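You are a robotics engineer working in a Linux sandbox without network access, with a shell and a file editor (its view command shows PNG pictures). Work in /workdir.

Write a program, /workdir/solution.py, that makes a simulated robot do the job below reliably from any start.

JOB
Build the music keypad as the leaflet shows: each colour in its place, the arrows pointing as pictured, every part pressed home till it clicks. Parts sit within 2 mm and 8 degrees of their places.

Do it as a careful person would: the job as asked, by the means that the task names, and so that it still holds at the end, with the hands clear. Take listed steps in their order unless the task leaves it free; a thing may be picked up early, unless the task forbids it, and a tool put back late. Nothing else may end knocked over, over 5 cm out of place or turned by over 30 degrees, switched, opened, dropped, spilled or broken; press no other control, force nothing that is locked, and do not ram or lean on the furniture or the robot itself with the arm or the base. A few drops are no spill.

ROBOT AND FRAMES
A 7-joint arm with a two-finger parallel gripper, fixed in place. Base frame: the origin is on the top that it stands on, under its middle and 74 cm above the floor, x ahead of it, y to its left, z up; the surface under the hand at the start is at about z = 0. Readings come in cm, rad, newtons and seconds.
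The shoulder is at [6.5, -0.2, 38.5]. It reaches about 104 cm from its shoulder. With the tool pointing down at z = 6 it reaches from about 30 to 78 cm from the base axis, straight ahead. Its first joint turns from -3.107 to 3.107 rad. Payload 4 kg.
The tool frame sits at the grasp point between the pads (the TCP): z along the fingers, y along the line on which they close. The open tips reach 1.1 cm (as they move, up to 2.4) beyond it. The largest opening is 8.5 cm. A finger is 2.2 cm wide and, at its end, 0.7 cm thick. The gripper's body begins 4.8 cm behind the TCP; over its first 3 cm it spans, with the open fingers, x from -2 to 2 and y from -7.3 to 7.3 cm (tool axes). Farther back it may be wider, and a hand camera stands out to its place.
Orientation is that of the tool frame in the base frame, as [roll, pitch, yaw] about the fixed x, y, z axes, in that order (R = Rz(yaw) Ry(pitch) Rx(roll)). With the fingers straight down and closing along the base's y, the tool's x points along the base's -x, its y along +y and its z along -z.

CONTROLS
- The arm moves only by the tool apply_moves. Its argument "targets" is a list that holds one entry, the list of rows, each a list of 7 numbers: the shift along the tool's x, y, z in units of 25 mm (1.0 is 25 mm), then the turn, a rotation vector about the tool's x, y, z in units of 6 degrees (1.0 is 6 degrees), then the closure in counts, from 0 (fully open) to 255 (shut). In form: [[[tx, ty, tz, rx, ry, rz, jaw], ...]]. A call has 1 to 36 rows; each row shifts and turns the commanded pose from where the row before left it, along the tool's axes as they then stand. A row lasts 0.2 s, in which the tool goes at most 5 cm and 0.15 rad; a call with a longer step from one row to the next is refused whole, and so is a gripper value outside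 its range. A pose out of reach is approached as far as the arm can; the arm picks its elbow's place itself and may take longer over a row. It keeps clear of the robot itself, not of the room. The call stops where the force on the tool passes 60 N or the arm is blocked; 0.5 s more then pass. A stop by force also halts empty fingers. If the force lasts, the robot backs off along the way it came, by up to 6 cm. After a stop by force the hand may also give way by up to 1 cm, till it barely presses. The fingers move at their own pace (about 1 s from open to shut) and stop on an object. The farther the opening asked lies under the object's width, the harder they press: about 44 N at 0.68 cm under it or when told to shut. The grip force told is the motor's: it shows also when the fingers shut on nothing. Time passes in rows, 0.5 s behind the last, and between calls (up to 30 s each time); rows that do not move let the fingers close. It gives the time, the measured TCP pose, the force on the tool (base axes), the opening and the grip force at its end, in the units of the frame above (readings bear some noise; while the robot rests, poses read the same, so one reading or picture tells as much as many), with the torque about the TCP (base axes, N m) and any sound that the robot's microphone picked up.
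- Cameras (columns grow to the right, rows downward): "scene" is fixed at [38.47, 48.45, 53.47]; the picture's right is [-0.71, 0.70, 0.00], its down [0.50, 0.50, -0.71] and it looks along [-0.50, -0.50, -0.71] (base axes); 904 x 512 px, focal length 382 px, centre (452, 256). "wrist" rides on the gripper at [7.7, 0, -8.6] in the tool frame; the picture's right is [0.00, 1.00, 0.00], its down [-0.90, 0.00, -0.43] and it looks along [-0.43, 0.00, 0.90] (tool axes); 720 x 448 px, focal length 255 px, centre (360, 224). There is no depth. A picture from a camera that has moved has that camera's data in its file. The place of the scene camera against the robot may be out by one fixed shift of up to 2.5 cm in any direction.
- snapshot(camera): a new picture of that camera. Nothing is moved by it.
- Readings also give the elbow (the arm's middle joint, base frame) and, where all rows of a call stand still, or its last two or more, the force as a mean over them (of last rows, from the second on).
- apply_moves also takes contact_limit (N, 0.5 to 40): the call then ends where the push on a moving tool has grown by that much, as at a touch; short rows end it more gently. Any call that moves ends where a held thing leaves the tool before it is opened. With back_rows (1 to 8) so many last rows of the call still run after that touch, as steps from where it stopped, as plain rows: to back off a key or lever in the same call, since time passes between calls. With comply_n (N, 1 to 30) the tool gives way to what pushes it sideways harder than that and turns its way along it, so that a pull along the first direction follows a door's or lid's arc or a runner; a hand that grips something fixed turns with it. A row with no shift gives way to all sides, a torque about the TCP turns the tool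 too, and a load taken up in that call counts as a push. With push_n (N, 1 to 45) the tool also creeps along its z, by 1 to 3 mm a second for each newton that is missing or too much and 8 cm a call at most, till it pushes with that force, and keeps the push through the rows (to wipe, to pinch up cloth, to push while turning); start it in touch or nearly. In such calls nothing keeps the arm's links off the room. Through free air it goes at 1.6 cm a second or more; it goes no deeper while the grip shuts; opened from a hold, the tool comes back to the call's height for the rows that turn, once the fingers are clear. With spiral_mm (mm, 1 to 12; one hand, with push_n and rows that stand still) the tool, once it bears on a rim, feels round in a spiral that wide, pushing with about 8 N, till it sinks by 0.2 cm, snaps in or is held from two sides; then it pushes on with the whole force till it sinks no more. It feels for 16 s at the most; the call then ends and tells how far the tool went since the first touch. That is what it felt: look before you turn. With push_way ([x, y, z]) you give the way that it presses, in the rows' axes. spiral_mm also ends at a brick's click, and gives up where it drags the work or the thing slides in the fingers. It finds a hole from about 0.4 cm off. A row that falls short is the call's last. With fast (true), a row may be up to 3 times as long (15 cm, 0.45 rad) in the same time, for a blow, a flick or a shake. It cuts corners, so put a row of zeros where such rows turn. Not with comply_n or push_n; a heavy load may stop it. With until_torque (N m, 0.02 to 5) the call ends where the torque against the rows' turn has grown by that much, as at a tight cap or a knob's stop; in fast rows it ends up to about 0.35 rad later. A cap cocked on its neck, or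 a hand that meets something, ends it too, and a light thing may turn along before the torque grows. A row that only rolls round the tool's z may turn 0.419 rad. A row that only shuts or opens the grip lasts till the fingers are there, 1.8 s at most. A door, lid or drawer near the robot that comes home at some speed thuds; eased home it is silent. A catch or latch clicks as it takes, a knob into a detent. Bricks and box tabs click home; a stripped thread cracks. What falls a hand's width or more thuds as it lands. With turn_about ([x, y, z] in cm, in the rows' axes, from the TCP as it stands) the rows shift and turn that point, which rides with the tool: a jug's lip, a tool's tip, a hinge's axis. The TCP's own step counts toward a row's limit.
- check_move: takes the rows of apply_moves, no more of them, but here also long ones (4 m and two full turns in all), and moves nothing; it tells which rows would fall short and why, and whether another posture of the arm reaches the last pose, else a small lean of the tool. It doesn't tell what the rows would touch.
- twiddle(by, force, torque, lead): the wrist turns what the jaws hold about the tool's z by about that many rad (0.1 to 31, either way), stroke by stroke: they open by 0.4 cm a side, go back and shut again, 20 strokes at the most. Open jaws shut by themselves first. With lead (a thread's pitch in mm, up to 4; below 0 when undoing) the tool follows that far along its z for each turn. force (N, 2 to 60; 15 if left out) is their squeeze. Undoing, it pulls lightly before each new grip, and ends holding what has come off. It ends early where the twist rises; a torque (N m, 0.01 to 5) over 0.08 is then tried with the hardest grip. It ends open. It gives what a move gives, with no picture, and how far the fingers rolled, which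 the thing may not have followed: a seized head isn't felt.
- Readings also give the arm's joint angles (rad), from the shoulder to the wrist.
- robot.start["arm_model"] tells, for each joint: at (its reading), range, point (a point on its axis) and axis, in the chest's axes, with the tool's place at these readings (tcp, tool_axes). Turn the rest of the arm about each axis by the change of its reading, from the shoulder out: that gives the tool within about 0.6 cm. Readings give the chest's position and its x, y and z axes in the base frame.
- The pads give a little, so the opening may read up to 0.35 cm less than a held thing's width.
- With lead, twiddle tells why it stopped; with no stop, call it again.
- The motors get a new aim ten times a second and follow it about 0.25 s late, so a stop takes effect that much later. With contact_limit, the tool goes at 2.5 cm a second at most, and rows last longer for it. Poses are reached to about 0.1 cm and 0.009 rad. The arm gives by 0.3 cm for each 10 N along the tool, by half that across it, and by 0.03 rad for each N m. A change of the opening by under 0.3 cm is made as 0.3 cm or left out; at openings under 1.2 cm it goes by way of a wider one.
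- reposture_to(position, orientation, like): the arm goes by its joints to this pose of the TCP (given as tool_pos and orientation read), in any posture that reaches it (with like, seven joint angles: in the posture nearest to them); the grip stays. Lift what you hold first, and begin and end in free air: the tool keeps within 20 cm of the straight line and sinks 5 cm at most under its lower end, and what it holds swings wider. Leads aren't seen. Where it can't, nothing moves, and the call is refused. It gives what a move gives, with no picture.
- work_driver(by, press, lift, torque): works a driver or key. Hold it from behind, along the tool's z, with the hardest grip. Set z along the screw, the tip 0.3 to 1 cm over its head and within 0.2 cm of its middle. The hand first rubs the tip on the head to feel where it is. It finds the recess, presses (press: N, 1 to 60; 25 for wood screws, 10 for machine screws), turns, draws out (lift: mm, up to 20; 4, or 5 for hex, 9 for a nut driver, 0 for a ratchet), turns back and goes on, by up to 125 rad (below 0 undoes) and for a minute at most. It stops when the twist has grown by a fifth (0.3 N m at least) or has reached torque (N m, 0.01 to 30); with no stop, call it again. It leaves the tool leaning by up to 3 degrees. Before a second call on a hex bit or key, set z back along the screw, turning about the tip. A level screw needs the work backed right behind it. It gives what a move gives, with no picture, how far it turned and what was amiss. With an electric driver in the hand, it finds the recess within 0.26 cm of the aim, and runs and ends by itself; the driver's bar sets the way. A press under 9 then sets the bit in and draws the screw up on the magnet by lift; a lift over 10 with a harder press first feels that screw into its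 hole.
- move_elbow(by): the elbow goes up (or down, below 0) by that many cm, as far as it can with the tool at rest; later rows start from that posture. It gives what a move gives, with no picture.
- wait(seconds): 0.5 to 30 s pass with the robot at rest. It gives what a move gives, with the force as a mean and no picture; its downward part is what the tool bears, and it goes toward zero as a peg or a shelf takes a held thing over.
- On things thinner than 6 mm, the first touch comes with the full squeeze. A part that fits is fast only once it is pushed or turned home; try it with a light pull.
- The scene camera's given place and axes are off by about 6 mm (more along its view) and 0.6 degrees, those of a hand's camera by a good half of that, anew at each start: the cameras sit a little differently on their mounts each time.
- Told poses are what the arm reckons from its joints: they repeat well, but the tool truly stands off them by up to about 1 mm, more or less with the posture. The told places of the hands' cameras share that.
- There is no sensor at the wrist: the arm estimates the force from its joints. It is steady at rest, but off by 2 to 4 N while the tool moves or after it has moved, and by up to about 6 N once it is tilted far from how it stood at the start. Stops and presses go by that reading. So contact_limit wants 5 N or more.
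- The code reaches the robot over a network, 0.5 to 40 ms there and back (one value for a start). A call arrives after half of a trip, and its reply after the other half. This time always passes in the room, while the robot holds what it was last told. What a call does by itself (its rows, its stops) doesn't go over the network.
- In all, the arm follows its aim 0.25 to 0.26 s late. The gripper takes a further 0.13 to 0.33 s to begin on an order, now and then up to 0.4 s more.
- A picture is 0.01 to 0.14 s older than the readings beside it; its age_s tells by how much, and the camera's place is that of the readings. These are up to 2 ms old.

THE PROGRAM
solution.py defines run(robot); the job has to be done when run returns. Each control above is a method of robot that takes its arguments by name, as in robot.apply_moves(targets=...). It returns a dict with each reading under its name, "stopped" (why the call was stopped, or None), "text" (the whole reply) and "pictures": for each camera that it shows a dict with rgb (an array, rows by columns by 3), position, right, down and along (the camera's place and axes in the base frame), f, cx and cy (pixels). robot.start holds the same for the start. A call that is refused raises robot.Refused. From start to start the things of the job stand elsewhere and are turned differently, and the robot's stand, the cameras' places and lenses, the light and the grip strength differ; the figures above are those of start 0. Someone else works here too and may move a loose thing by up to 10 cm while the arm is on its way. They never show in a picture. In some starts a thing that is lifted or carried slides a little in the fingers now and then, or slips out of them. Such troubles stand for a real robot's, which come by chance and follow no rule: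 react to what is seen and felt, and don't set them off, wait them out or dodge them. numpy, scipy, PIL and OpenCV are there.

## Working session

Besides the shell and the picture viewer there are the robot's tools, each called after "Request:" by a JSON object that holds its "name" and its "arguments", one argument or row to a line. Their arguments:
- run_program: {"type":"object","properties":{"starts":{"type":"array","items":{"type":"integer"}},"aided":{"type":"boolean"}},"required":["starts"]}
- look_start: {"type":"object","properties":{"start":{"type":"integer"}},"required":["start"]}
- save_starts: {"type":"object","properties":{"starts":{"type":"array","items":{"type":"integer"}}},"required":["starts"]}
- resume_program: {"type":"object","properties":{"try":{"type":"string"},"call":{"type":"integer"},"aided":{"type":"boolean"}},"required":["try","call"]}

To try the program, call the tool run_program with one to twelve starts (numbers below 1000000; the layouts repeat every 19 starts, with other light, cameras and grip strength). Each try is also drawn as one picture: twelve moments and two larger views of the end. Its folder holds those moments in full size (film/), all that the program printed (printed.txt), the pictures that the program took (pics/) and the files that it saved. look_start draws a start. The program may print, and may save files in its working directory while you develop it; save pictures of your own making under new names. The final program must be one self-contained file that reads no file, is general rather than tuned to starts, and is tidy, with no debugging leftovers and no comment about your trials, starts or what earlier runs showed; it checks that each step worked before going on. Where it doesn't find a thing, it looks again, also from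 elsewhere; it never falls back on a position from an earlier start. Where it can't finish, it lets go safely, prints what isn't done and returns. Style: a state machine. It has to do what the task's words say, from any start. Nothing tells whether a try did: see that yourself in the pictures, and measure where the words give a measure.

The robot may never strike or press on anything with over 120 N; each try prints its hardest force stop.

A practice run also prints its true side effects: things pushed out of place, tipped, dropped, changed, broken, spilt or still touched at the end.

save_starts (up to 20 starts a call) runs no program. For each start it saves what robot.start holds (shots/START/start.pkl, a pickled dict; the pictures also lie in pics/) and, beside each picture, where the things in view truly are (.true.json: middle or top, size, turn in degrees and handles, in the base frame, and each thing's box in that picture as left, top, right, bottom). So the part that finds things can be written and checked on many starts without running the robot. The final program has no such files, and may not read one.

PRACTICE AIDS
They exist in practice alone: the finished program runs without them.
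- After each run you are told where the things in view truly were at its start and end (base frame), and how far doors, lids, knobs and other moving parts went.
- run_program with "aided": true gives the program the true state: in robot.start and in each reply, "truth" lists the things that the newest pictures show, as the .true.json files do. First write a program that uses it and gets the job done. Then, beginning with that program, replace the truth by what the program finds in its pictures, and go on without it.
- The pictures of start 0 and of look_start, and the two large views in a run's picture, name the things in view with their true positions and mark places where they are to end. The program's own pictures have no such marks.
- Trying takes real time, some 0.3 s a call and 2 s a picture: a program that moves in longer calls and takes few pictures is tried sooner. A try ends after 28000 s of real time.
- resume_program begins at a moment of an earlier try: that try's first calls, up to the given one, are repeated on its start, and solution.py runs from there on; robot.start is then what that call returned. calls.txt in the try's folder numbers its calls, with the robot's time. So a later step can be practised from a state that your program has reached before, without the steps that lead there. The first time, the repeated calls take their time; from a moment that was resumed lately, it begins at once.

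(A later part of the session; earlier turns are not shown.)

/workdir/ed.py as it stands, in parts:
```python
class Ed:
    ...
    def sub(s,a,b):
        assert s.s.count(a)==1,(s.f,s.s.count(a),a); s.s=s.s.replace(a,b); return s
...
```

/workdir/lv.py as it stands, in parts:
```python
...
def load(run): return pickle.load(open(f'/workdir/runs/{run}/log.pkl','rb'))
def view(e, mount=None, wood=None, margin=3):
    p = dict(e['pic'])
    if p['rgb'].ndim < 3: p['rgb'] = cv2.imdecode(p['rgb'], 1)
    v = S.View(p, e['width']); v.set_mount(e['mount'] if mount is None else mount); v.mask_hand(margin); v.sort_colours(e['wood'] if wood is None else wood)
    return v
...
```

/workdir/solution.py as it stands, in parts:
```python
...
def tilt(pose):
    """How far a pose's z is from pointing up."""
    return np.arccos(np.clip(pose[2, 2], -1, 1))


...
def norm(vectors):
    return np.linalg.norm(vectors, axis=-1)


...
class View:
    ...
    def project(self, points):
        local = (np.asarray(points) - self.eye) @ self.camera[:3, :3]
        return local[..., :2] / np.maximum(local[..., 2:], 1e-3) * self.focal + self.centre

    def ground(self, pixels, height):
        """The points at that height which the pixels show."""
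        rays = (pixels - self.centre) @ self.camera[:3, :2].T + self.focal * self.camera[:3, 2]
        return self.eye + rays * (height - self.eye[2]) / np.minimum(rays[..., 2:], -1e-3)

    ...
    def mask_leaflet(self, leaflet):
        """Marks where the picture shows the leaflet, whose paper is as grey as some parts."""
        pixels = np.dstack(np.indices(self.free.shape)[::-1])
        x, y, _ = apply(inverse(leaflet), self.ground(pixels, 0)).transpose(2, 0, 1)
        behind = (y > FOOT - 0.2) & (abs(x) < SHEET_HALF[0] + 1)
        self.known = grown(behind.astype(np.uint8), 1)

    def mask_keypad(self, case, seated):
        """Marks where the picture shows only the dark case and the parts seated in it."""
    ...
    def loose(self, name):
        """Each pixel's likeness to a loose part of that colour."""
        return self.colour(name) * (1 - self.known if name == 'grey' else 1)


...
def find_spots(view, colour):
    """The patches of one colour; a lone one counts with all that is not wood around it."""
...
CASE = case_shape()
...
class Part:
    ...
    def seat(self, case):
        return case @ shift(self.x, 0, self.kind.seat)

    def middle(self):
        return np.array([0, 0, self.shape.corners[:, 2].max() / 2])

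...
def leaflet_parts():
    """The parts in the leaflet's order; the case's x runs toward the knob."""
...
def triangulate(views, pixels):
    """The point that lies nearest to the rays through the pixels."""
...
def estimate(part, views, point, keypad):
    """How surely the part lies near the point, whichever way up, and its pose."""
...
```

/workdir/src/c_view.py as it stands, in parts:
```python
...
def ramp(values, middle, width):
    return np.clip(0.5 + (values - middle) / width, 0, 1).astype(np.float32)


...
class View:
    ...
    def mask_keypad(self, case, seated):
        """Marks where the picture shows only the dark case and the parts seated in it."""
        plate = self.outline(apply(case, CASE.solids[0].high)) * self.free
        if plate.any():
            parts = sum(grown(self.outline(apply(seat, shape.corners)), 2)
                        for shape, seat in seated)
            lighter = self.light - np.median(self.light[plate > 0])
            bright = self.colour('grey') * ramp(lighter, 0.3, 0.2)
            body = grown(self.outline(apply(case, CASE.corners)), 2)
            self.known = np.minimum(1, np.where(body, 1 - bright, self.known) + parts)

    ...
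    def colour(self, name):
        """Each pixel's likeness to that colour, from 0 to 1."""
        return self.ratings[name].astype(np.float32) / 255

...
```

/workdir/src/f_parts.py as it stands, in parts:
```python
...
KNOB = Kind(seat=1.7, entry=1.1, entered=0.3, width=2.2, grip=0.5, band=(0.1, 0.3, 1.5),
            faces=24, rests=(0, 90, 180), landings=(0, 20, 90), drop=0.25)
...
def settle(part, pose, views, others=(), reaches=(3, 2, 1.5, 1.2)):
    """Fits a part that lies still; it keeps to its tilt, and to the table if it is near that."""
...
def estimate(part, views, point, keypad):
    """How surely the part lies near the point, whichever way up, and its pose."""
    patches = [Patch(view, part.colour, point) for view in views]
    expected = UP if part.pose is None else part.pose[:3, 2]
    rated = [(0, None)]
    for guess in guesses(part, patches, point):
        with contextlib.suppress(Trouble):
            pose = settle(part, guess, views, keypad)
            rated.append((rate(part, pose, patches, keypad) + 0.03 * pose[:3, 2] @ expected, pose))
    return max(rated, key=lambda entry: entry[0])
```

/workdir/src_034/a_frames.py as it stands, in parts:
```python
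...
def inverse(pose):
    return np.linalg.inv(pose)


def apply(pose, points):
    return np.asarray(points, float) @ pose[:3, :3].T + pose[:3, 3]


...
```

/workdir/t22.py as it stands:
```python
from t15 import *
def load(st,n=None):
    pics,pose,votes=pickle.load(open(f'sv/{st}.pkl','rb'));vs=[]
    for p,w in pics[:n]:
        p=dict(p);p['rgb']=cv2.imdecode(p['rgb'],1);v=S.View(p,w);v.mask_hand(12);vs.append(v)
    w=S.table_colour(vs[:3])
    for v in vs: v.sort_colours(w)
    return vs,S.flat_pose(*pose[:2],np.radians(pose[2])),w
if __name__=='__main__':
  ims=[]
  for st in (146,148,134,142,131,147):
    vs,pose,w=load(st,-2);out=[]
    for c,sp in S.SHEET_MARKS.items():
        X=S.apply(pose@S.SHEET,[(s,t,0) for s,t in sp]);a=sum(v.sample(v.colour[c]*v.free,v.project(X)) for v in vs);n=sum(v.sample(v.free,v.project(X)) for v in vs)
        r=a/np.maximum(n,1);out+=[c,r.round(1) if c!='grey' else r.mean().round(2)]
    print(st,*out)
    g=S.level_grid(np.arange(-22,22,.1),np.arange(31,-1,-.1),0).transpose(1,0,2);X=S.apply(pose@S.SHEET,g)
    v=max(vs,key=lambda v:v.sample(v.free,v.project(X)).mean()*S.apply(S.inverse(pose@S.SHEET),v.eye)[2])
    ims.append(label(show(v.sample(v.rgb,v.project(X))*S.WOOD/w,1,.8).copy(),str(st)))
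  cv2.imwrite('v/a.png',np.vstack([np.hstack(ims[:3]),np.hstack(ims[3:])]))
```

```bash
cd /workdir && cat src/h_bench.py; cat /tmp/k.py; cat lv.py; ls runs | tail -30
```

```text
# ----------------------------------------------------- what is known, and how it is found out

WORK_MIDDLE = (5, -29, 0)   # the middle of the table's working area, in the leaflet's frame
TOUCH = 6.5                 # newtons that count as a touch


class Bench:
    """The arm at the table: what is known of the things, and the acts that the states share."""

    def __init__(self, robot):
        self.robot, self.arm = robot, Arm(robot)
        self.parts = leaflet_parts()
        self.room = self.snug_room = [TABLE, *STAND]
        self.mount, self.calibrated = np.eye(4), False
        self.wood = self.leaflet = self.case = None
        self.overviews, self.spots, self.places = [], [], []
        self.search_heights = itertools.cycle((17, 19, 21, 23))     # each search sees other views
        self.part = None                # the part that is being worked on
        self.held = None                # its pose in the tool frame
        self.hold_width = 0.0
        self.failed = []                # tool poses that did not work for it
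        self.moves = 0                  # how often it has been set down

    # ---- moving

    def set_room(self, leaflet, margin):
        self.leaflet = leaflet
        self.room, self.snug_room = room_blocks(leaflet, WIDE_MARGIN), room_blocks(leaflet, margin)

    def planner(self):
        things = [Block(shift(*spot.point), (0.55, 0.55, 0.3), 0.6) for spot in self.neighbours()]
        if self.case is not None:
            things.append(Block(self.case, (*CASE_HALF, CASE_TOP), 0.03))
            if not self.covers_shaft():
                things.append(Block(self.case @ shift(SHAFT), (0.15, 0.15, SHAFT_TOP - 0.2), 0.25))
            for shape, seat in self.seated():
                for solid in shape.solids[-2:]:
                    (half, _, low), high = solid.low.max(0), solid.high[0, 2]
                    things.append(Block(seat @ shift(z=low), (half, half, high - low), 0.05))
        return Planner(self.room, self.snug_room, things, self.failed)

    def go(self, goal):
        """Travels to the goal; where the arm falls short, once more from its plain posture."""
        for again in (False, True):
            if again or (self.arm.twisted() and self.held is None):
                self.arm.untwist(bearing(apply(self.leaflet, WORK_MIDDLE)), self.room)
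            try:
                self.arm.travel(goal, self.room)
                return
            except Trouble:
                if self.held is not None:
                    self.check_hold()
                if again or self.arm.reply['stopped']:
                    self.failed.append(goal)
                    raise

    def check_hold(self):
        if not self.arm.holding():
            raise Trouble(f'the {self.part.name} slipped out')

    def lift(self):
        if self.arm.pose[2, 3] < TRAVEL_HEIGHT - 0.3:
            self.arm.straight(hovering(self.arm.aim))

    def let_go(self):
        """Takes the load off the tool, opens the jaws a little and lifts them."""
        arm = self.arm
        arm.unload()
        width = max(arm.width, self.part.kind.width)
        arm.move_jaws(width + 0.9)
        self.held = None
        if arm.width < width + 0.4:
            arm.move_jaws(width + 1.3)
        self.lift()

    def touch_down(self, goal, beyond, force=TOUCH):
        """Sinks slowly to the goal and a little beyond, till something is met."""
        self.arm.straight(shift(z=-beyond) @ goal, 0.2, pressing=True, contact_limit=force)

    # ---- looking

    def picture(self):
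        reply = self.robot.snapshot(camera='wrist')
        self.arm.listen(reply)
        view = View(reply['pictures']['wrist'], self.arm.width)
        view.set_mount(self.mount)
        view.mask_hand(3 if self.calibrated else 12)
        if self.wood is not None:
            view.sort_colours(self.wood)
        return view

    def look(self):
        view = self.picture()
        if self.calibrated:
            view.mask_leaflet(self.leaflet)
            view.mask_keypad(self.case, self.seated())
        self.note_spots(view)
        return view

    def look_at(self, point, ahead, distances, roll=None, unlike=()):
        wish = (to_polar(self.arm.aim)[3], 0.3) if roll is None else (roll, 3.0)
        width = self.arm.width if self.held is not None else 3.2
        if self.held is None:
            self.arm.set_jaws(width)
        self.go(self.planner().viewpoint(point, ahead, distances, width, *wish, unlike))
        return self.look()

    def look_around(self, near=None):
        """Views of the surroundings of a point, low ones first, and then of the whole table."""
        origin = place(self.arm.pose) if near is None else near
        points = [apply(self.leaflet, (x, y, 0)) for y in (-22, -42) for x in (5, -20, 30)]
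        points.sort(key=lambda point: norm(point - origin))
        high = (next(self.search_heights), 30)
        looks = [] if near is None else [(near * (1, 1, 0), (7.6, 12)), (near * (1, 1, 0), high)]
        for point, distances in looks + [(point, high) for point in points]:
            for roll in (1.7, -1.7) if to_polar(self.arm.aim)[3] > 0 else (-1.7, 1.7):
                with contextlib.suppress(NoView):
                    yield self.look_at(point, distances[0] / 6, distances, roll)

    def in_sight(self, view, point):
        return on_table(self.leaflet, point) and not hidden(point, view.eye, self.room[1:-1])

    def measure_leaflet(self, views):
        """Finds just where the leaflet stands, so that a part can be taken from its foot."""
        leaflet = fit_leaflet(self.leaflet, views)
        if leaflet is not None:
            self.set_room(leaflet, SNUG_MARGIN)

    # ---- the loose parts

    def note_spots(self, view):
        """Replaces what is known of the loose parts wherever the view shows the table."""
        def shown(point):
            around = view.project(point + ring(SQUARE, 1.5, 0))
            return (view.sample(view.free, around).min() > 0.9 and self.in_sight(view, point)
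                    and norm(point - view.eye) < 60)

        wanted = sorted({part.colour for part in self.parts if not part.home})
        fresh = [spot for colour in wanted for spot in find_spots(view, colour)
                 if self.in_sight(view, spot.point)]
        if self.held is not None:
            in_hand = view.project(place(view.tool @ self.held))
            fresh = [spot for spot in fresh if norm(view.project(spot.point) - in_hand) > 30]
        for spot in fresh:
            spot.range = norm(spot.point - view.eye)
        for old in self.spots:
            again = [spot for spot in fresh
                     if spot.colour == old.colour and norm(spot.point - old.point) < 2.5]
            if again and old.range < 0.6 * again[0].range:
                again[0].point, again[0].range = old.point, old.range
            if not again and old.colour in wanted and not shown(old.point):
                fresh.append(old)
        self.spots = fresh

    def neighbours(self):
        """The spots that are loose things other than the part that is being worked on."""
        spots = [spot for spot in self.spots if spot.score >= 0.5 and not self.on_case(spot.point)]
        if self.part is None or self.part.pose is None:
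            return spots
        middle, alike = apply(self.part.pose, self.part.middle()), (self.part.colour, 'grey')
        return [spot for spot in spots
                if norm(spot.point - middle) > (1.9 if spot.colour in alike else 1.3)]

    def measure(self, point):
        """Looks at a spot from several sides: how surely it is the part, its pose, and the views.

        Two views do for a part that stands untouched; any other is also seen from low down.
        """
        part, looked, views, pixels = self.part, [], [], []
        sure, pose = 0, None
        misses = 0 if part.pose is None else 3 if norm(point - place(part.pose)) < 2 else 1
        for ahead in (6.5, 0.5, 0.5, 0.5, 0.5):
            try:
                view = self.look_at(point, ahead, (6.5, 10, 15), unlike=looked)
            except NoView:
                continue
            looked.append(view)
            height = 0.9 + CASE_TOP * self.on_case(point)
            near = [(view.ground(view.project(spot.point), height), spot.score)
                    for spot in find_spots(view, part.colour)]
            near = [(other, score) for other, score in near if norm((other - point)[:2]) < 3]
            if not near:
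                if views or len(looked) <= misses:
                    continue
                break
            point = max(near, key=lambda spot: spot[1] - 0.15 * norm(spot[0] - point))[0]
            views.append(view)
            pixels.append(view.project(point))
            if len(views) > 1:
                sure, pose = self.identify(views, triangulate(views, pixels))
                untouched = part.pose is None and sure > 0.6 and tilt(pose) < 0.1
                if untouched or sure < 0.2 or len(views) == 4:
                    break
        return sure, pose, views

    def identify(self, views, point):
        """How surely the thing at the point is the part and not another of its colour; its pose."""
        if not -2 < point[2] < 7:
            return 0, None
        sure, pose = estimate(self.part, views, point, self.keypad())
        for other in self.parts:
            rival = other.colour == self.part.colour and other is not self.part and not other.home
            if rival and estimate(other, views, point, self.keypad())[0] > sure:
                return 0, None
        return sure, pose

    def free_spot(self):
        """A bare place on the table, in easy reach and near the case; another after some moves."""
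        radius = (47, 52, 43)[self.moves // 4 % 3]
        choices, neighbours = [], self.neighbours()
        for point, rough in self.places:
            gap = min([norm(spot.point - point) for spot in neighbours], default=99)
            if gap >= 5 and not self.on_case(point, 5):
                cost = (20 * max(0.25, rough) + 0.5 * max(0, 8 - gap)
                        + 0.3 * abs(norm(point[:2] - BASE_AXIS) - radius)
                        + 0.08 * norm(point - place(self.case)))
                choices.append((cost, point))
        if not choices:
            raise Trouble('no free place on the table')
        return cheapest_first(choices)[0][1]

    # ---- the case and what is seated in it

    def on_case(self, point, margin=0.0):
        if self.case is None:
            return False
        return (abs(apply(inverse(self.case), point)[:2]) < np.add(CASE_HALF, margin)).all()

    def covers_shaft(self):
        """Whether the part that is being worked on lies right over the knob's shaft."""
        if self.part is None or self.part.pose is None:
            return False
        middle = apply(inverse(self.case) @ self.part.pose, self.part.middle())
        return norm(middle[:2] - (SHAFT, 0)) < 0.7

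    def seated(self, case=None):
        """The shapes and poses of the parts that are home."""
        case = self.case if case is None else case
        return [(part.shape, part.seat(case)) for part in self.parts if part.home]

    def keypad(self):
        return [(CASE, self.case), *self.seated()]

    def case_in(self, view):
        """The case's pose in a view, wherever it lies, or None."""
        guess = guess_case(view, self.in_sight)
        if guess is None:
            return None
        rated, pixel = [(0, None)], view.project(apply(guess, CASE_TOP * UP))
        for height, yaw in itertools.product((-0.8, 0, 0.8), heading(guess) + np.array([0, np.pi])):
            with contextlib.suppress(Trouble):
                pose = flat_pose(*view.ground(pixel, CASE_TOP + height)[:2], yaw)
                pose, _ = fit_case(pose, view, self.seated(pose), (8, 5, 3), 0.15, height)
                pose, seen = fit_case(pose, view, self.seated(pose), (2, 1.5), 0.3, pose[2, 3])
                if self.calibrated:
                    pose, seen = fit_case(pose, view, self.seated(pose), (2, 1.5))
                outline, sockets = (support(CASE, pose, view, self.seated(pose), group)
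                                    for group in (BODY, FAINT))
                parts = sum(colour_at_seat(part, pose, view) for part in self.parts if part.home)
                if seen and sockets + parts > 0.3:
                    rated.append((outline + sockets + parts, pose))
        return max(rated, key=lambda entry: entry[0])[1]

    def relocate_case(self):
        """Finds the case from afar and measures it from near by."""
        known, near = (self.overviews[::-1], None) if self.case is None else ([], place(self.case))
        for view in itertools.chain(known, self.look_around(near)):
            guess = guess_case(view, self.in_sight)
            if guess is None:
                continue
            distances = (10, 14, 19) if self.held is None else (6, 10, 14)
            pose = self.case_in(self.look_at(apply(guess, CASE_TOP * UP), 4, distances))
            if pose is not None:
                self.case = pose
                return
            self.case = guess
        raise Trouble('the case is not in sight')

    def track_case(self, view, nearer):
        """Measures the case anew.  Tells whether it is still about where it was."""
        try:
            pose, seen = fit_case(self.case, view, self.seated() + nearer)
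        except Trouble:
            return False
        if seen:
            self.case = pose
        return seen

    def in_seat(self, part, pose):
        error = inverse(part.seat(self.case)) @ pose
        twist = wrap(heading(error) * part.turns) / part.turns
        return (norm(place(error)[:2]) < 0.2 and abs(error[2, 3]) < 0.35
                and max(tilt(error), abs(twist)) < np.radians(8))

    def seen_in_seat(self, part, view):
        """Whether the view shows the part in its seat: its edges, its colour and its icon."""
        others = [(shape, seat) for shape, seat in self.seated() if shape is not part.shape]
        slack = (0.2, 0.2, 0.08, 0, 0, 0.05)
        pose = fit(part.shape, part.seat(self.case), [view], slack, (3, 2, 1.5), others)
        shares = [support(part.shape, pose, view, others), colour_at_seat(part, self.case, view)]
        if part.shape.marks:
            shares.append(icon_match(part.shape, pose, [view]))
        return min(shares) > 0.4 and self.in_seat(part, pose)

    def has_slid(self, view):
        """Whether the opening or the view shows that the part has shifted in the fingers."""
        expected = view.tool @ self.held
        pose = fit(self.part.shape, expected, [view], (0.3, 0.1, 0, 0, 0, 0), (3, 2, 1.5, 1.2),
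                   axes=view.tool[:3, :3])
        return (apart(pose, expected)[0] > 0.14 or abs(self.arm.width - self.hold_width) > 0.08
                or support(self.part.shape, pose, view) < 0.43)
from lv import *
from solution import *
def test(run, ns):
    L = load(run); es = [e for e in L if e['n'] in ns]; parts = leaflet_parts(); e = es[0]
    part = [p for p in parts if p.name == e['part']][0]; case = e['case']; t = es[-1]['truth'][part.name]
    seated = [(p.shape, p.seat(case)) for p in parts if p.name in e['home']]
    views = [view(e) for e in es]; pix=[]; point = np.array(t['centre'], float)
    ims=[]
    for v in views:
        v.mask_leaflet(e['leaflet']); v.mask_keypad(case, seated)
        sp = sorted(find_spots(v, part.colour), key=lambda s: norm(v.project(s.point)-v.project(point)))[0]; pix.append(v.project(sp.point))
        c = tuple(v.project(point))
        ims.append(np.vstack([cv2.resize(np.dstack([cv2.getRectSubPix(m.astype(np.float32),(110,110),c)]*3)*255,None,fx=2,fy=2) for m in (v.known, v.loose('grey'), v.colour('wood'))]))
    cv2.imwrite('v/km.png', np.hstack(ims))
    p0 = triangulate(views, pix); print('tri', p0 - point)
    keypad = [(CASE, case), *seated]; patches = [Patch(v, part.colour, p0) for v in views]
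    for g in guesses(part, patches, p0):
        s = settle(part, g, views, keypad)
        print(round(np.degrees(tilt(g))), apply(g, part.middle())-point, g[:3,2], '->', apply(s, part.middle())-point, s[:3,2], round(rate(part, s, patches, keypad),2), round(sunk(part,s,case),2))
test('038_start162', (471,473,475,477))
import pickle, numpy as np, cv2, glob
import solution as S
np.set_printoptions(suppress=True, precision=2, linewidth=200)
def load(run): return pickle.load(open(f'/workdir/runs/{run}/log.pkl','rb'))
def view(e, mount=None, wood=None, margin=3):
    p = dict(e['pic'])
    if p['rgb'].ndim < 3: p['rgb'] = cv2.imdecode(p['rgb'], 1)
    v = S.View(p, e['width']); v.set_mount(e['mount'] if mount is None else mount); v.mask_hand(margin); v.sort_colours(e['wood'] if wood is None else wood)
    return v
def tpose(t): return S.flat_pose(*t['centre'][:2], np.radians(t['yaw']))
034_start200
034_start201
034_start202
034_start203
034_start204
034_start205
034_start206
034_start207
034_start208
034_start209
035_start161
036_start158
037_start145
037_start150
037_start153
037_start155
037_start158
037_start160
037_start161
037_start162
038_start158
038_start161
038_start162
038_start163
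038_start164
038_start169
038_start170
038_start174
038_start177
038_start181
```

```bash
cd /workdir && cp /tmp/k.py k_.py && python3 k_.py; rm k_.py; grep -n "DROP knob" -A60 runs/038_start162/log.txt | head -120
```

```text
tri [-0.35 -0.29  0.13]
0 [-0.26 -0.31 -0.34] [0. 0. 1.] -> [-0.21 -0.23 -0.53] [ 0.01 -0.    1.  ] 0.5 0.23
90 [-0.37 -0.25 -0.33] [-0.13  0.99  0.  ] -> [-0.39 -0.21 -0.37] [-0.11  0.99  0.  ] 0.32 0.36
90 [-0.18 -0.36 -0.15] [-0.99  0.13  0.  ] -> [-0.17 -0.26 -0.08] [-0.99  0.12 -0.  ] 0.23 0.08
90 [-0.41 -0.25 -0.31] [ 0.13 -0.99  0.  ] -> [-0.37 -0.23 -0.35] [ 0.12 -0.99 -0.01] 0.24 0.35
90 [-0.19 -0.38 -0.12] [ 0.99 -0.13  0.  ] -> [-0.13 -0.28 -0.07] [ 0.98 -0.19 -0.01] 0.38 0.07
180 [-0.26 -0.31 -0.34] [ 0.  0. -1.] -> [-0.23 -0.21 -0.5 ] [-0.01  0.   -1.  ] 0.04 0.2
286:DROP knob [ 4.11 -1.18  2.81] 86
287-  TROUBLE the knob slipped out [0.78] ([40.6, 32.3, 2.8], 86)
288-recover #467 knob t 711.8
289-seek #467 knob t 711.8
290-  measure [39.97 33.55  0.9 ] 0.52 4 0.67
291-  sure 0.52 [40.38 32.09  1.47] tilt 0.67 [-0.21 -0.21 -0.53] ([40.6, 32.3, 2.8], 86)
292-choose #477 knob t 727.3
293-  pick [ 0.74 46.61  4.38 -0.09  0.01  0.  ] to [ 0.74 46.09  4.62 -0.53 -0.    0.  ] FIT 3.5
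294-grasp #477 knob t 727.3
295-  w 2.15 held [0.45 0.   2.93] sure 0.46
296-carry #483 knob t 741.6
297-insert #484 knob t 743.1
298-  lost case [0.21 0.07]
299-find_case #485 knob t 743.1
300-     #486 [44.25, 33.05, 7.57] [-1.6, -1.7, -7.0] 2.11 
301-carry #501 knob t 771.0
302-insert #502 knob t 774.8
303-  inhand True [-0.    0.01  0.  ] 0.51 w 2.15 1.58 true [-0.86  0.06  0.41] 90
304-  TROUBLE the knob slid in the fingers [0.51] ([20.6, 25.8, 5.8], 90)
305-recover #503 knob t 774.8
306-put_aside #503 knob t 774.8
307-set_down #503 knob t 774.8
308-     #506 [47.63, 20.64, 2.77] [-1.8, -0.3, 2.2] 1.58 touch
309-seek #509 knob t 784.6
310-  measure [48.02 20.88  0.65] 0.73 4 89.47
311-  sure 0.73 [49.28 20.51  1.08] tilt 89.47 [ 0.04 -0.02 -0.02] ([48.8, 21.2, 1.1], 86)
312-choose #517 knob t 797.9
313-  pick [ 0.93 50.68  2.68  1.21 -0.74  0.27] to [ 0.46 33.26  2.65 -0.   -0.   -0.43] MOVE 3.5
314-grasp #517 knob t 797.9
315-  w 2.15 held [-0.14  0.    2.43] sure 0.76
316-set_down #523 knob t 808.2
317-     #527 [47.27, 20.42, 2.7] [0.1, -0.4, -0.1] 2.15 touch
318-seek #530 knob t 822.2
319-  measure [48.31 20.94  1.18] 0.88 4 0.0
320-  sure 0.88 [47.91 20.96 -0.02] tilt 0.0 [ 0.11  0.06 -0.02] ([47.8, 20.9, 0.8], 0)
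321-choose #541 knob t 842.7
322-  pick [ 0.46 46.41  2.88  0.06 -0.   -0.  ] to [ 1.05 28.33  4.68 -0.17 -0.    0.  ] FIT 3.5
323-grasp #541 knob t 842.7
324-  w 2.15 held [0.48 0.   2.9 ] sure 0.72
325-carry #547 knob t 853.2
326-insert #548 knob t 855.9
327-  inhand False [ 0.01 -0.02  0.  ] 0.94 w 2.15 2.15 true [0.04 0.02 0.08] 0
328-     #550 [20.12, 24.49, 7.0] [-4.6, -0.7, 22.8] 2.15 
329-     #551 [20.12, 24.46, 6.61] [-1.1, -0.5, 1.4] 2.15 touch
330-     SPIRAL 875.6 [20.37, 24.54, 6.58] [-3.2, 0.3, 6.5] None | joints allow a turn about the tool's z of: [4.363, -4.712] the tool went since the first touch: [0.2, 0.09, -0.01]
331-     #552 [20.37, 24.54, 6.58] [-3.2, 0.3, 6.5] 2.15 
332-     #553 [20.44, 24.54, 6.57] [-3.4, -0.2, 5.4] 2.15 
333-   case [0.67 0.71] goal [20.21 24.49  4.7 ] -> insert
334-insert #554 knob t 877.3
335-  inhand True [-0.03 -0.01  0.  ] 0.29 w 2.15 2.15 true [ 0.16 -0.    0.54] 2
336-  TROUBLE the knob slid in the fingers [0.29] ([20.7, 24.8, 5.7], 2)
337-recover #555 knob t 877.3
338-put_aside #555 knob t 877.3
339-set_down #555 knob t 877.3
340-     #558 [47.63, 20.66, 2.49] [-0.4, 0.6, 0.7] 2.15 touch
341-seek #561 knob t 887.6
342-  measure [48.03 20.91  0.39] 0.88 4 0.0
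343-  sure 0.88 [47.95 20.88 -0.04] tilt 0.0 [ 0.05 -0.02 -0.04] ([47.9, 20.9, 0.8], 0)
344-choose #569 knob t 900.8
345-  pick [ 0.46 46.41  2.87 -0.07 -0.    0.  ] to [ 1.05 28.38  4.67 -0.14 -0.    0.  ] FIT 3.5
346-grasp #569 knob t 900.8[ WARN:0@0.602] global loadsave.cpp:1063 imwrite_ Unsupported depth image for selected encoder is fallbacked to CV_8U.
```

```bash
cd /workdir && cat > k2.py <<'EOF'
from lv import *
from solution import *
import sys
def show(run, ns):
    L = load(run); es = [e for e in L if e['n'] in ns]; parts = leaflet_parts(); e = es[0]
    part = [p for p in parts if p.name == e['part']][0]; case = e['case']; t = es[-1]['truth'][part.name]
    seated = [(p.shape, p.seat(case)) for p in parts if p.name in e['home']]
    views = [view(e) for e in es]; point = np.array(t['centre'], float)
    ims=[]
    for v in views:
        v.mask_leaflet(e['leaflet']); v.mask_keypad(case, seated)
        c = tuple(v.project(point))
        col=[cv2.resize(cv2.getRectSubPix(v.rgb[...,::-1].astype(np.uint8).copy(),(110,110),c),None,fx=3,fy=3).astype(np.float32)]
        col+=[cv2.resize(np.dstack([cv2.getRectSubPix(m.astype(np.float32),(110,110),c)]*3)*255,None,fx=3,fy=3) for m in (v.known, v.loose('grey'))]
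        ims.append(np.vstack(col))
    cv2.imwrite('v/km.png', np.hstack(ims).clip(0,255).astype(np.uint8))
show('038_start162', (471,473,475,477))
EOF
python3 k2.py
```

```text
(no output)
```

View /workdir/v/km.png

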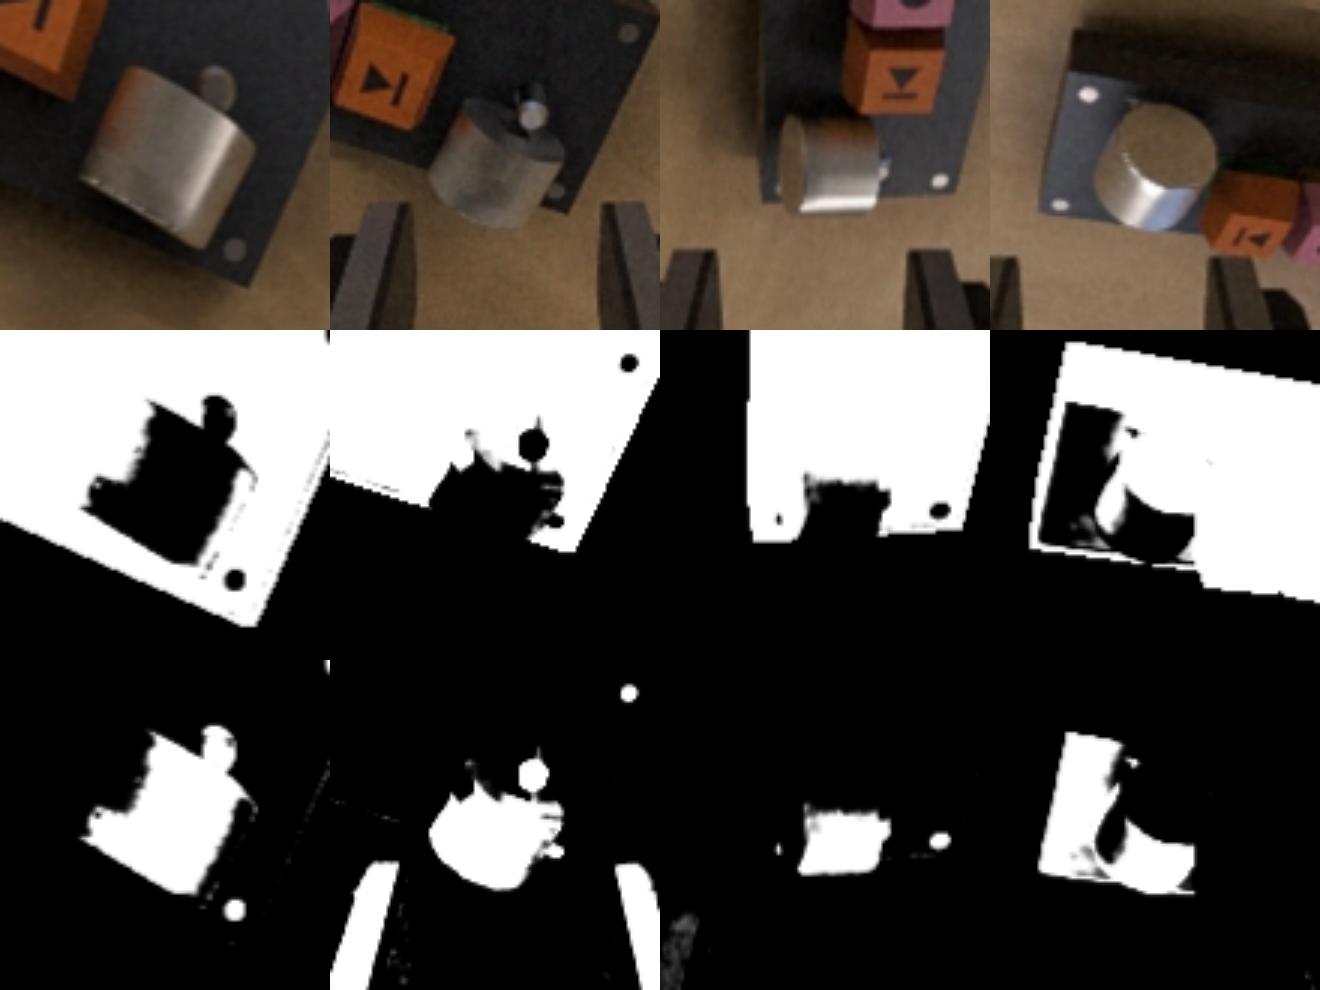

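```bash
cd /workdir && ls runs | sed 's/_start.*//' | uniq -c | tr '\n' ' '; ls runs/*/log.pkl | wc -l; cat t24.py | head -60; nproc; free -g
```

```text
      1 002       1 003       1 004       1 005       1 006       1 007       1 008       2 011       1 012       1 013      10 014      10 015       1 016       4 017       3 018       1 019       1 020       4 021       1 022       1 023       6 024       5 025       1 026       6 027       8 029       4 030      12 031      12 032       6 033      10 034       1 035       1 036       8 037      10 038 106
import resource
m=lambda t:print(t,resource.getrusage(0).ru_maxrss//1024)
from t22 import *
m('base');vs,pose,w=load(146,7);m('views');print(S.find_leaflet(vs)[0]);m('leaf');print(len(S.table_places(pose,vs)));[S.find_spots(v,c) for v in vs for c in S.HUES];m('spots');print([S.guess_case(v,lambda v,p:S.on_table(pose,p)) is not None for v in vs]);m('case')
print({k:(x.dtype,x.nbytes//1000) for k,x in vars(vs[0]).items() if hasattr(x,'nbytes') and x.nbytes>1e4},w.dtype)
2
               total        used        free      shared  buff/cache   available
Mem:               3           0           3           0           0           3
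Swap:              0           0           0
```

```bash
cd /workdir && cat > k3.py <<'EOF'
# collect seek groups with the part lying on the case
from lv import *
import os
G=[]
for d in sorted(glob.glob('runs/*/log.pkl')):
    run=d.split('/')[1]
    if int(run[:3])<24: continue
    try: L=load(run)
    except Exception as ex: print(run, ex); continue
    i=0
    while i<len(L):
        j=i
        while j<len(L) and L[j]['state']==L[i]['state'] and L[j]['part']==L[i]['part']: j+=1
        if L[i]['state']=='seek' and j-i>=4:
            es=L[j-4:j]; t=es[-1]['truth'].get(es[0]['part'])
            if t and t['centre'][2]>1.7 and 'leaflet' in es[0]:
                G.append((run,es))
                print(run, es[0]['n'], es[0]['part'], S.apply(S.inverse(es[0]['case']), t['centre']), t['tilt'])
        i=j
pickle.dump(G,open('oncase.pkl','wb'))
EOF
python3 k3.py
```

```text
024_start17 449 red switch [-2.34  0.05  1.9 ] 0
024_start17 483 red switch [-2.32  0.06  1.79] 0
024_start17 561 yellow switch [-0.31 -0.06  1.9 ] 0
025_start10 186 teal cap [ 8.97 29.74  5.4 ] 0
025_start2 190 green switch [ 1.54 -0.01  1.84] 0
026_start4 165 green switch [1.63 0.02 1.94] 0
026_start4 225 white cap [-1.67 -0.87  5.4 ] 13
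026_start4 291 white cap [-2.17 -0.    3.  ] 0
026_start4 431 knob [5.96 1.17 2.49] 0
026_start4 472 knob [ 2.85 -1.62  5.4 ] 5
026_start4 598 knob [4.83 0.03 5.48] 7
027_start68 121 yellow switch [-0.35  0.01  1.87] 0
027_start68 145 yellow switch [-0.29 -0.01  1.77] 0
027_start76 91 red switch [-2.06 -0.08  1.82] 0
027_start76 144 yellow switch [-0.14 -0.09  1.85] 0
027_start76 181 yellow switch [-0.18 -0.06  1.73] 0
027_start88 111 red switch [-2.22  0.03  1.92] 0
029_start131 195 yellow switch [-0.33  0.04  1.91] 0
029_start132 178 green switch [1.66 0.02 1.92] 0
029_start72 288 knob [ 4.41 -0.09  2.5 ] 0
032_start146 222 white cap [20.16 24.01  5.31] 0
032_start150 275 knob [4.34 0.32 2.43] 0
032_start154 178 green switch [1.78 0.11 1.87] 0
033_start157 181 yellow switch [-0.28  0.    1.89] 0
033_start157 518 knob [4.33 0.03 2.6 ] 0
033_start158 210 yellow switch [-0.3  -0.02  1.92] 0
033_start159 184 yellow switch [-0.2   0.01  1.94] 0
033_start159 220 green switch [1.76 0.11 2.12] 86
033_start160 64 blue switch [-4.04  0.2   2.1 ] 23
033_start160 117 blue switch [-4.16  0.04  1.9 ] 0
033_start160 297 yellow switch [-0.3   0.    1.89] 0
033_start160 691 knob [3.77 0.34 3.02] 54
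033_start161 225 red switch [-2.09  0.09  2.11] 23
033_start161 367 yellow switch [-0.38 -0.06  2.1 ] 22
033_start161 441 yellow switch [-0.55 -0.01  2.11] 21
033_start161 688 green switch [ 1.64 -0.2   2.09] 24
033_start162 84 red switch [2.58 0.25 2.5 ] 34
033_start162 167 yellow switch [-0.21  0.01  1.92] 0
038_start158 145 yellow switch [-0.3  -0.05  1.95] 0
038_start158 180 green switch [1.11 2.08 2.45] 112
038_start161 97 red switch [-2.11 -0.07  2.16] 21
038_start161 702 green switch [ 1.79 -0.02  2.2 ] 22
038_start161 776 teal cap [-3.72 -1.95  2.3 ] 4
038_start161 1144 knob [4.47 1.85 2.89] 86
038_start162 79 red switch [-2.17  0.05  1.87] 0
038_start162 137 yellow switch [ 0.08 -0.49  2.27] 0
038_start162 211 green switch [ 1.71 -0.1   2.19] 30
038_start162 436 orange cap [ 1.69 -0.07  2.97] 0
038_start162 471 knob [ 4.11 -1.18  2.81] 86
038_start163 81 red switch [-0.37  0.01  2.22] 25
038_start164 161 red switch [-1.18  0.68  2.38] 112
038_start164 312 yellow switch [-0.46  0.04  2.09] 23
038_start164 489 green switch [1.35 0.91 2.39] 112
038_start164 887 knob [4.95 1.35 2.78] 86
038_start169 212 yellow switch [-0.2   0.04  1.86] 0
038_start169 350 teal cap [-4.02  0.05  3.04] 0
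038_start169 549 knob [ 3.59 -1.21  2.79] 90
038_start169 572 knob [-14.12  19.8    2.76] 90
038_start169 592 knob [-14.07  19.89   2.76] 90
038_start169 602 knob [-14.07  19.89   2.76] 90
038_start169 616 knob [-14.07  19.89   2.76] 90
038_start169 629 knob [-14.07  19.89   2.76] 90
038_start169 654 knob [-14.07  19.89   2.76] 90
038_start169 675 knob [-14.07  19.89   2.76] 90
038_start169 687 knob [-14.07  19.89   2.76] 90
038_start169 706 knob [-14.07  19.89   2.76] 90
038_start169 730 knob [-14.07  19.89   2.76] 90
038_start169 759 knob [-14.07  19.89   2.76] 90
038_start169 771 knob [-14.07  19.89   2.76] 90
038_start169 791 knob [-14.11  20.02   2.76] 90
038_start169 820 knob [-14.11  20.02   2.76] 90
038_start169 836 knob [-14.11  20.02   2.76] 90
038_start169 857 knob [-14.11  20.02   2.76] 90
038_start169 883 knob [-14.11  20.02   2.76] 90
038_start169 898 knob [-14.11  20.02   2.76] 90
038_start170 231 yellow switch [-0.72 -0.26  2.31] 0
038_start174 104 red switch [-2.22 -0.05  1.85] 0
038_start174 163 yellow switch [-0.23 -0.06  2.06] 22
038_start174 338 green switch [ 1.69 -0.17  2.16] 151
038_start174 472 teal cap [-4.14  0.    2.95] 0
038_start174 548 orange cap [ 1.59 -0.01  2.98] 0
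038_start177 81 red switch [-1.27  0.28  2.55] 0
038_start177 165 yellow switch [-0.29  0.03  1.93] 0
038_start177 203 green switch [ 1.67 -0.1   2.09] 77
038_start181 131 red switch [1.56 0.01 2.1 ] 120
038_start181 257 yellow switch [-0.14  0.06  2.11] 23
038_start181 692 orange cap [1.58 0.08 3.  ] 0
```

```bash
cd /workdir && cat > k4.py <<'EOF'
from lv import *
from solution import *
import sys
G=pickle.load(open('oncase.pkl','rb'))
sel=sys.argv[1]
for run,es in G:
    e=es[0]; t=es[-1]['truth'][e['part']]; case=e['case']; point=np.array(t['centre'],float)
    if sel not in e['part'] or point[2]>4 or norm(apply(inverse(case),point)[:2])>8: continue
    parts=leaflet_parts(); part=[p for p in parts if p.name==e['part']][0]
    seated=[(p.shape,p.seat(case)) for p in parts if p.name in e['home']]
    views=[];pix=[]
    for x in es:
        v=view(x); v.mask_leaflet(e['leaflet']); v.mask_keypad(case,seated)
        sp=[(v.ground(v.project(s.point),2.6),s.score) for s in find_spots(v,part.colour)]
        sp=[s for s in sp if norm((s[0]-point)[:2])<3]
        if sp: views.append(v); pix.append(v.project(max(sp,key=lambda s:s[1]-0.15*norm(s[0]-point))[0]))
    if len(views)<2: print(run,e['n'],'few views'); continue
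    p0=triangulate(views,pix)
    sure,pose=estimate(part,views,p0,[(CASE,case),*seated])
    print(run,e['n'],e['part'],len(views),'tri',p0-point,'sure %.2f'%sure, pose is not None and (apply(pose,part.middle())-point, round(np.degrees(tilt(pose)))), t['tilt'])
EOF
time python3 k4.py knob; python3 k4.py white
```

```text
026_start4 431 knob 4 tri [-0.01 -0.06  0.72] sure 0.89 (array([-0.01,  0.01, -0.06]), 1) 0
029_start72 288 knob 3 tri [-0.09 -0.11  0.57] sure 0.85 (array([ 0.1 , -0.03, -0.02]), 1) 0
032_start150 275 knob 4 tri [-0.04  0.04  0.56] sure 0.83 (array([-0.  ,  0.03,  0.01]), 1) 0
033_start157 518 knob 3 tri [ 0.22 -0.23  0.64] sure 0.88 (array([ 0.05, -0.04,  0.03]), 0) 0
033_start160 691 knob 4 tri [-0.04 -0.5   0.38] sure 0.46 (array([-0.14, -0.68, -0.1 ]), 89) 54
038_start161 1144 knob 4 tri [-0.18  0.14  0.94] sure 0.56 (array([-0.26,  0.03,  0.16]), 91) 86
038_start162 471 knob 4 tri [-0.35 -0.29  0.13] sure 0.53 (array([-0.21, -0.23, -0.53]), 1) 86
038_start164 887 knob 4 tri [0.12 0.03 0.48] sure 0.67 (array([ 0.04, -0.06, -0.05]), 89) 86
038_start169 549 knob 4 tri [0.08 0.07 0.66] sure 0.83 (array([ 0.06, -0.02,  0.03]), 91) 90
026_start4 291 white cap 3 tri [0.08 0.3  0.66] sure 0.77 (array([-0.04,  0.05,  0.04]), 0) 0
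real	0m10.754s
user	0m10.512s
sys	0m0.276s
```

```bash
cd /workdir && cp -r src src_039 && cat > /tmp/e.py <<'EOF'
from ed import Ed
with Ed('f_parts.py') as e:
    e.sub("""            pose = settle(part, guess, views, keypad)
            rated""","""            if part.kind is KNOB:       # it mirrors its surroundings, so its colour says little
                guess = settle(part, guess, views, keypad, (8, 5))
            pose = settle(part, guess, views, keypad)
            rated""")
EOF
cp /tmp/e.py e_.py; python3 e_.py; ./mk.sh; python3 k4.py knob
cat > e_.py <<'EOF'
from ed import Ed
with Ed('c_view.py') as e:
    e.sub("""            bright = self.colour('grey') * ramp(lighter, 0.3, 0.2)
""","""            bright = np.maximum(self.colour('grey'), 1 - self.colour('dark')) * ramp(lighter, 0.3, 0.2)
""")
EOF
python3 e_.py; ./mk.sh; echo; python3 k4.py knob
```

```text
026_start4 431 knob 4 tri [-0.01 -0.06  0.72] sure 0.90 (array([-0.01,  0.01, -0.06]), 1) 0
029_start72 288 knob 3 tri [-0.09 -0.11  0.57] sure 0.84 (array([ 0.1 , -0.03, -0.02]), 1) 0
032_start150 275 knob 4 tri [-0.04  0.04  0.56] sure 0.83 (array([-0.  ,  0.03,  0.01]), 1) 0
033_start157 518 knob 3 tri [ 0.22 -0.23  0.64] sure 0.88 (array([ 0.05, -0.04,  0.03]), 0) 0
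033_start160 691 knob 4 tri [-0.04 -0.5   0.38] sure 0.54 (array([-0.03, -0.24, -0.13]), 100) 54
038_start161 1144 knob 4 tri [-0.18  0.14  0.94] sure 0.71 (array([0.02, 0.1 , 0.01]), 88) 86
038_start162 471 knob 4 tri [-0.35 -0.29  0.13] sure 0.77 (array([-0.  , -0.03,  0.03]), 86) 86
038_start164 887 knob 4 tri [0.12 0.03 0.48] sure 0.67 (array([ 0.05, -0.06, -0.05]), 88) 86
038_start169 549 knob 4 tri [0.08 0.07 0.66] sure 0.82 (array([ 0.06, -0.02,  0.03]), 91) 90

026_start4 431 knob 4 tri [-0.01 -0.06  0.72] sure 0.89 (array([-0.01,  0.01, -0.06]), 1) 0
029_start72 288 knob 3 tri [-0.09 -0.11  0.56] sure 0.83 (array([ 0.1 , -0.03, -0.02]), 1) 0
032_start150 275 knob 4 tri [-0.04  0.02  0.49] sure 0.83 (array([-0.  ,  0.03,  0.01]), 1) 0
033_start157 518 knob 3 tri [ 0.22 -0.23  0.63] sure 0.88 (array([ 0.05, -0.04,  0.03]), 0) 0
033_start160 691 knob 4 tri [-0.04 -0.49  0.37] sure 0.50 (array([-0.03, -0.24, -0.14]), 100) 54
038_start161 1144 knob 4 tri [-0.17  0.13  0.93] sure 0.70 (array([0.02, 0.1 , 0.01]), 88) 86
038_start162 471 knob 4 tri [-0.33 -0.29  0.12] sure 0.77 (array([-0.  , -0.03,  0.03]), 86) 86
038_start164 887 knob 4 tri [0.12 0.02 0.48] sure 0.67 (array([ 0.05, -0.06, -0.05]), 89) 86
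038_start169 549 knob 4 tri [0.08 0.05 0.64] sure 0.83 (array([ 0.06, -0.02,  0.03]), 91) 90
```

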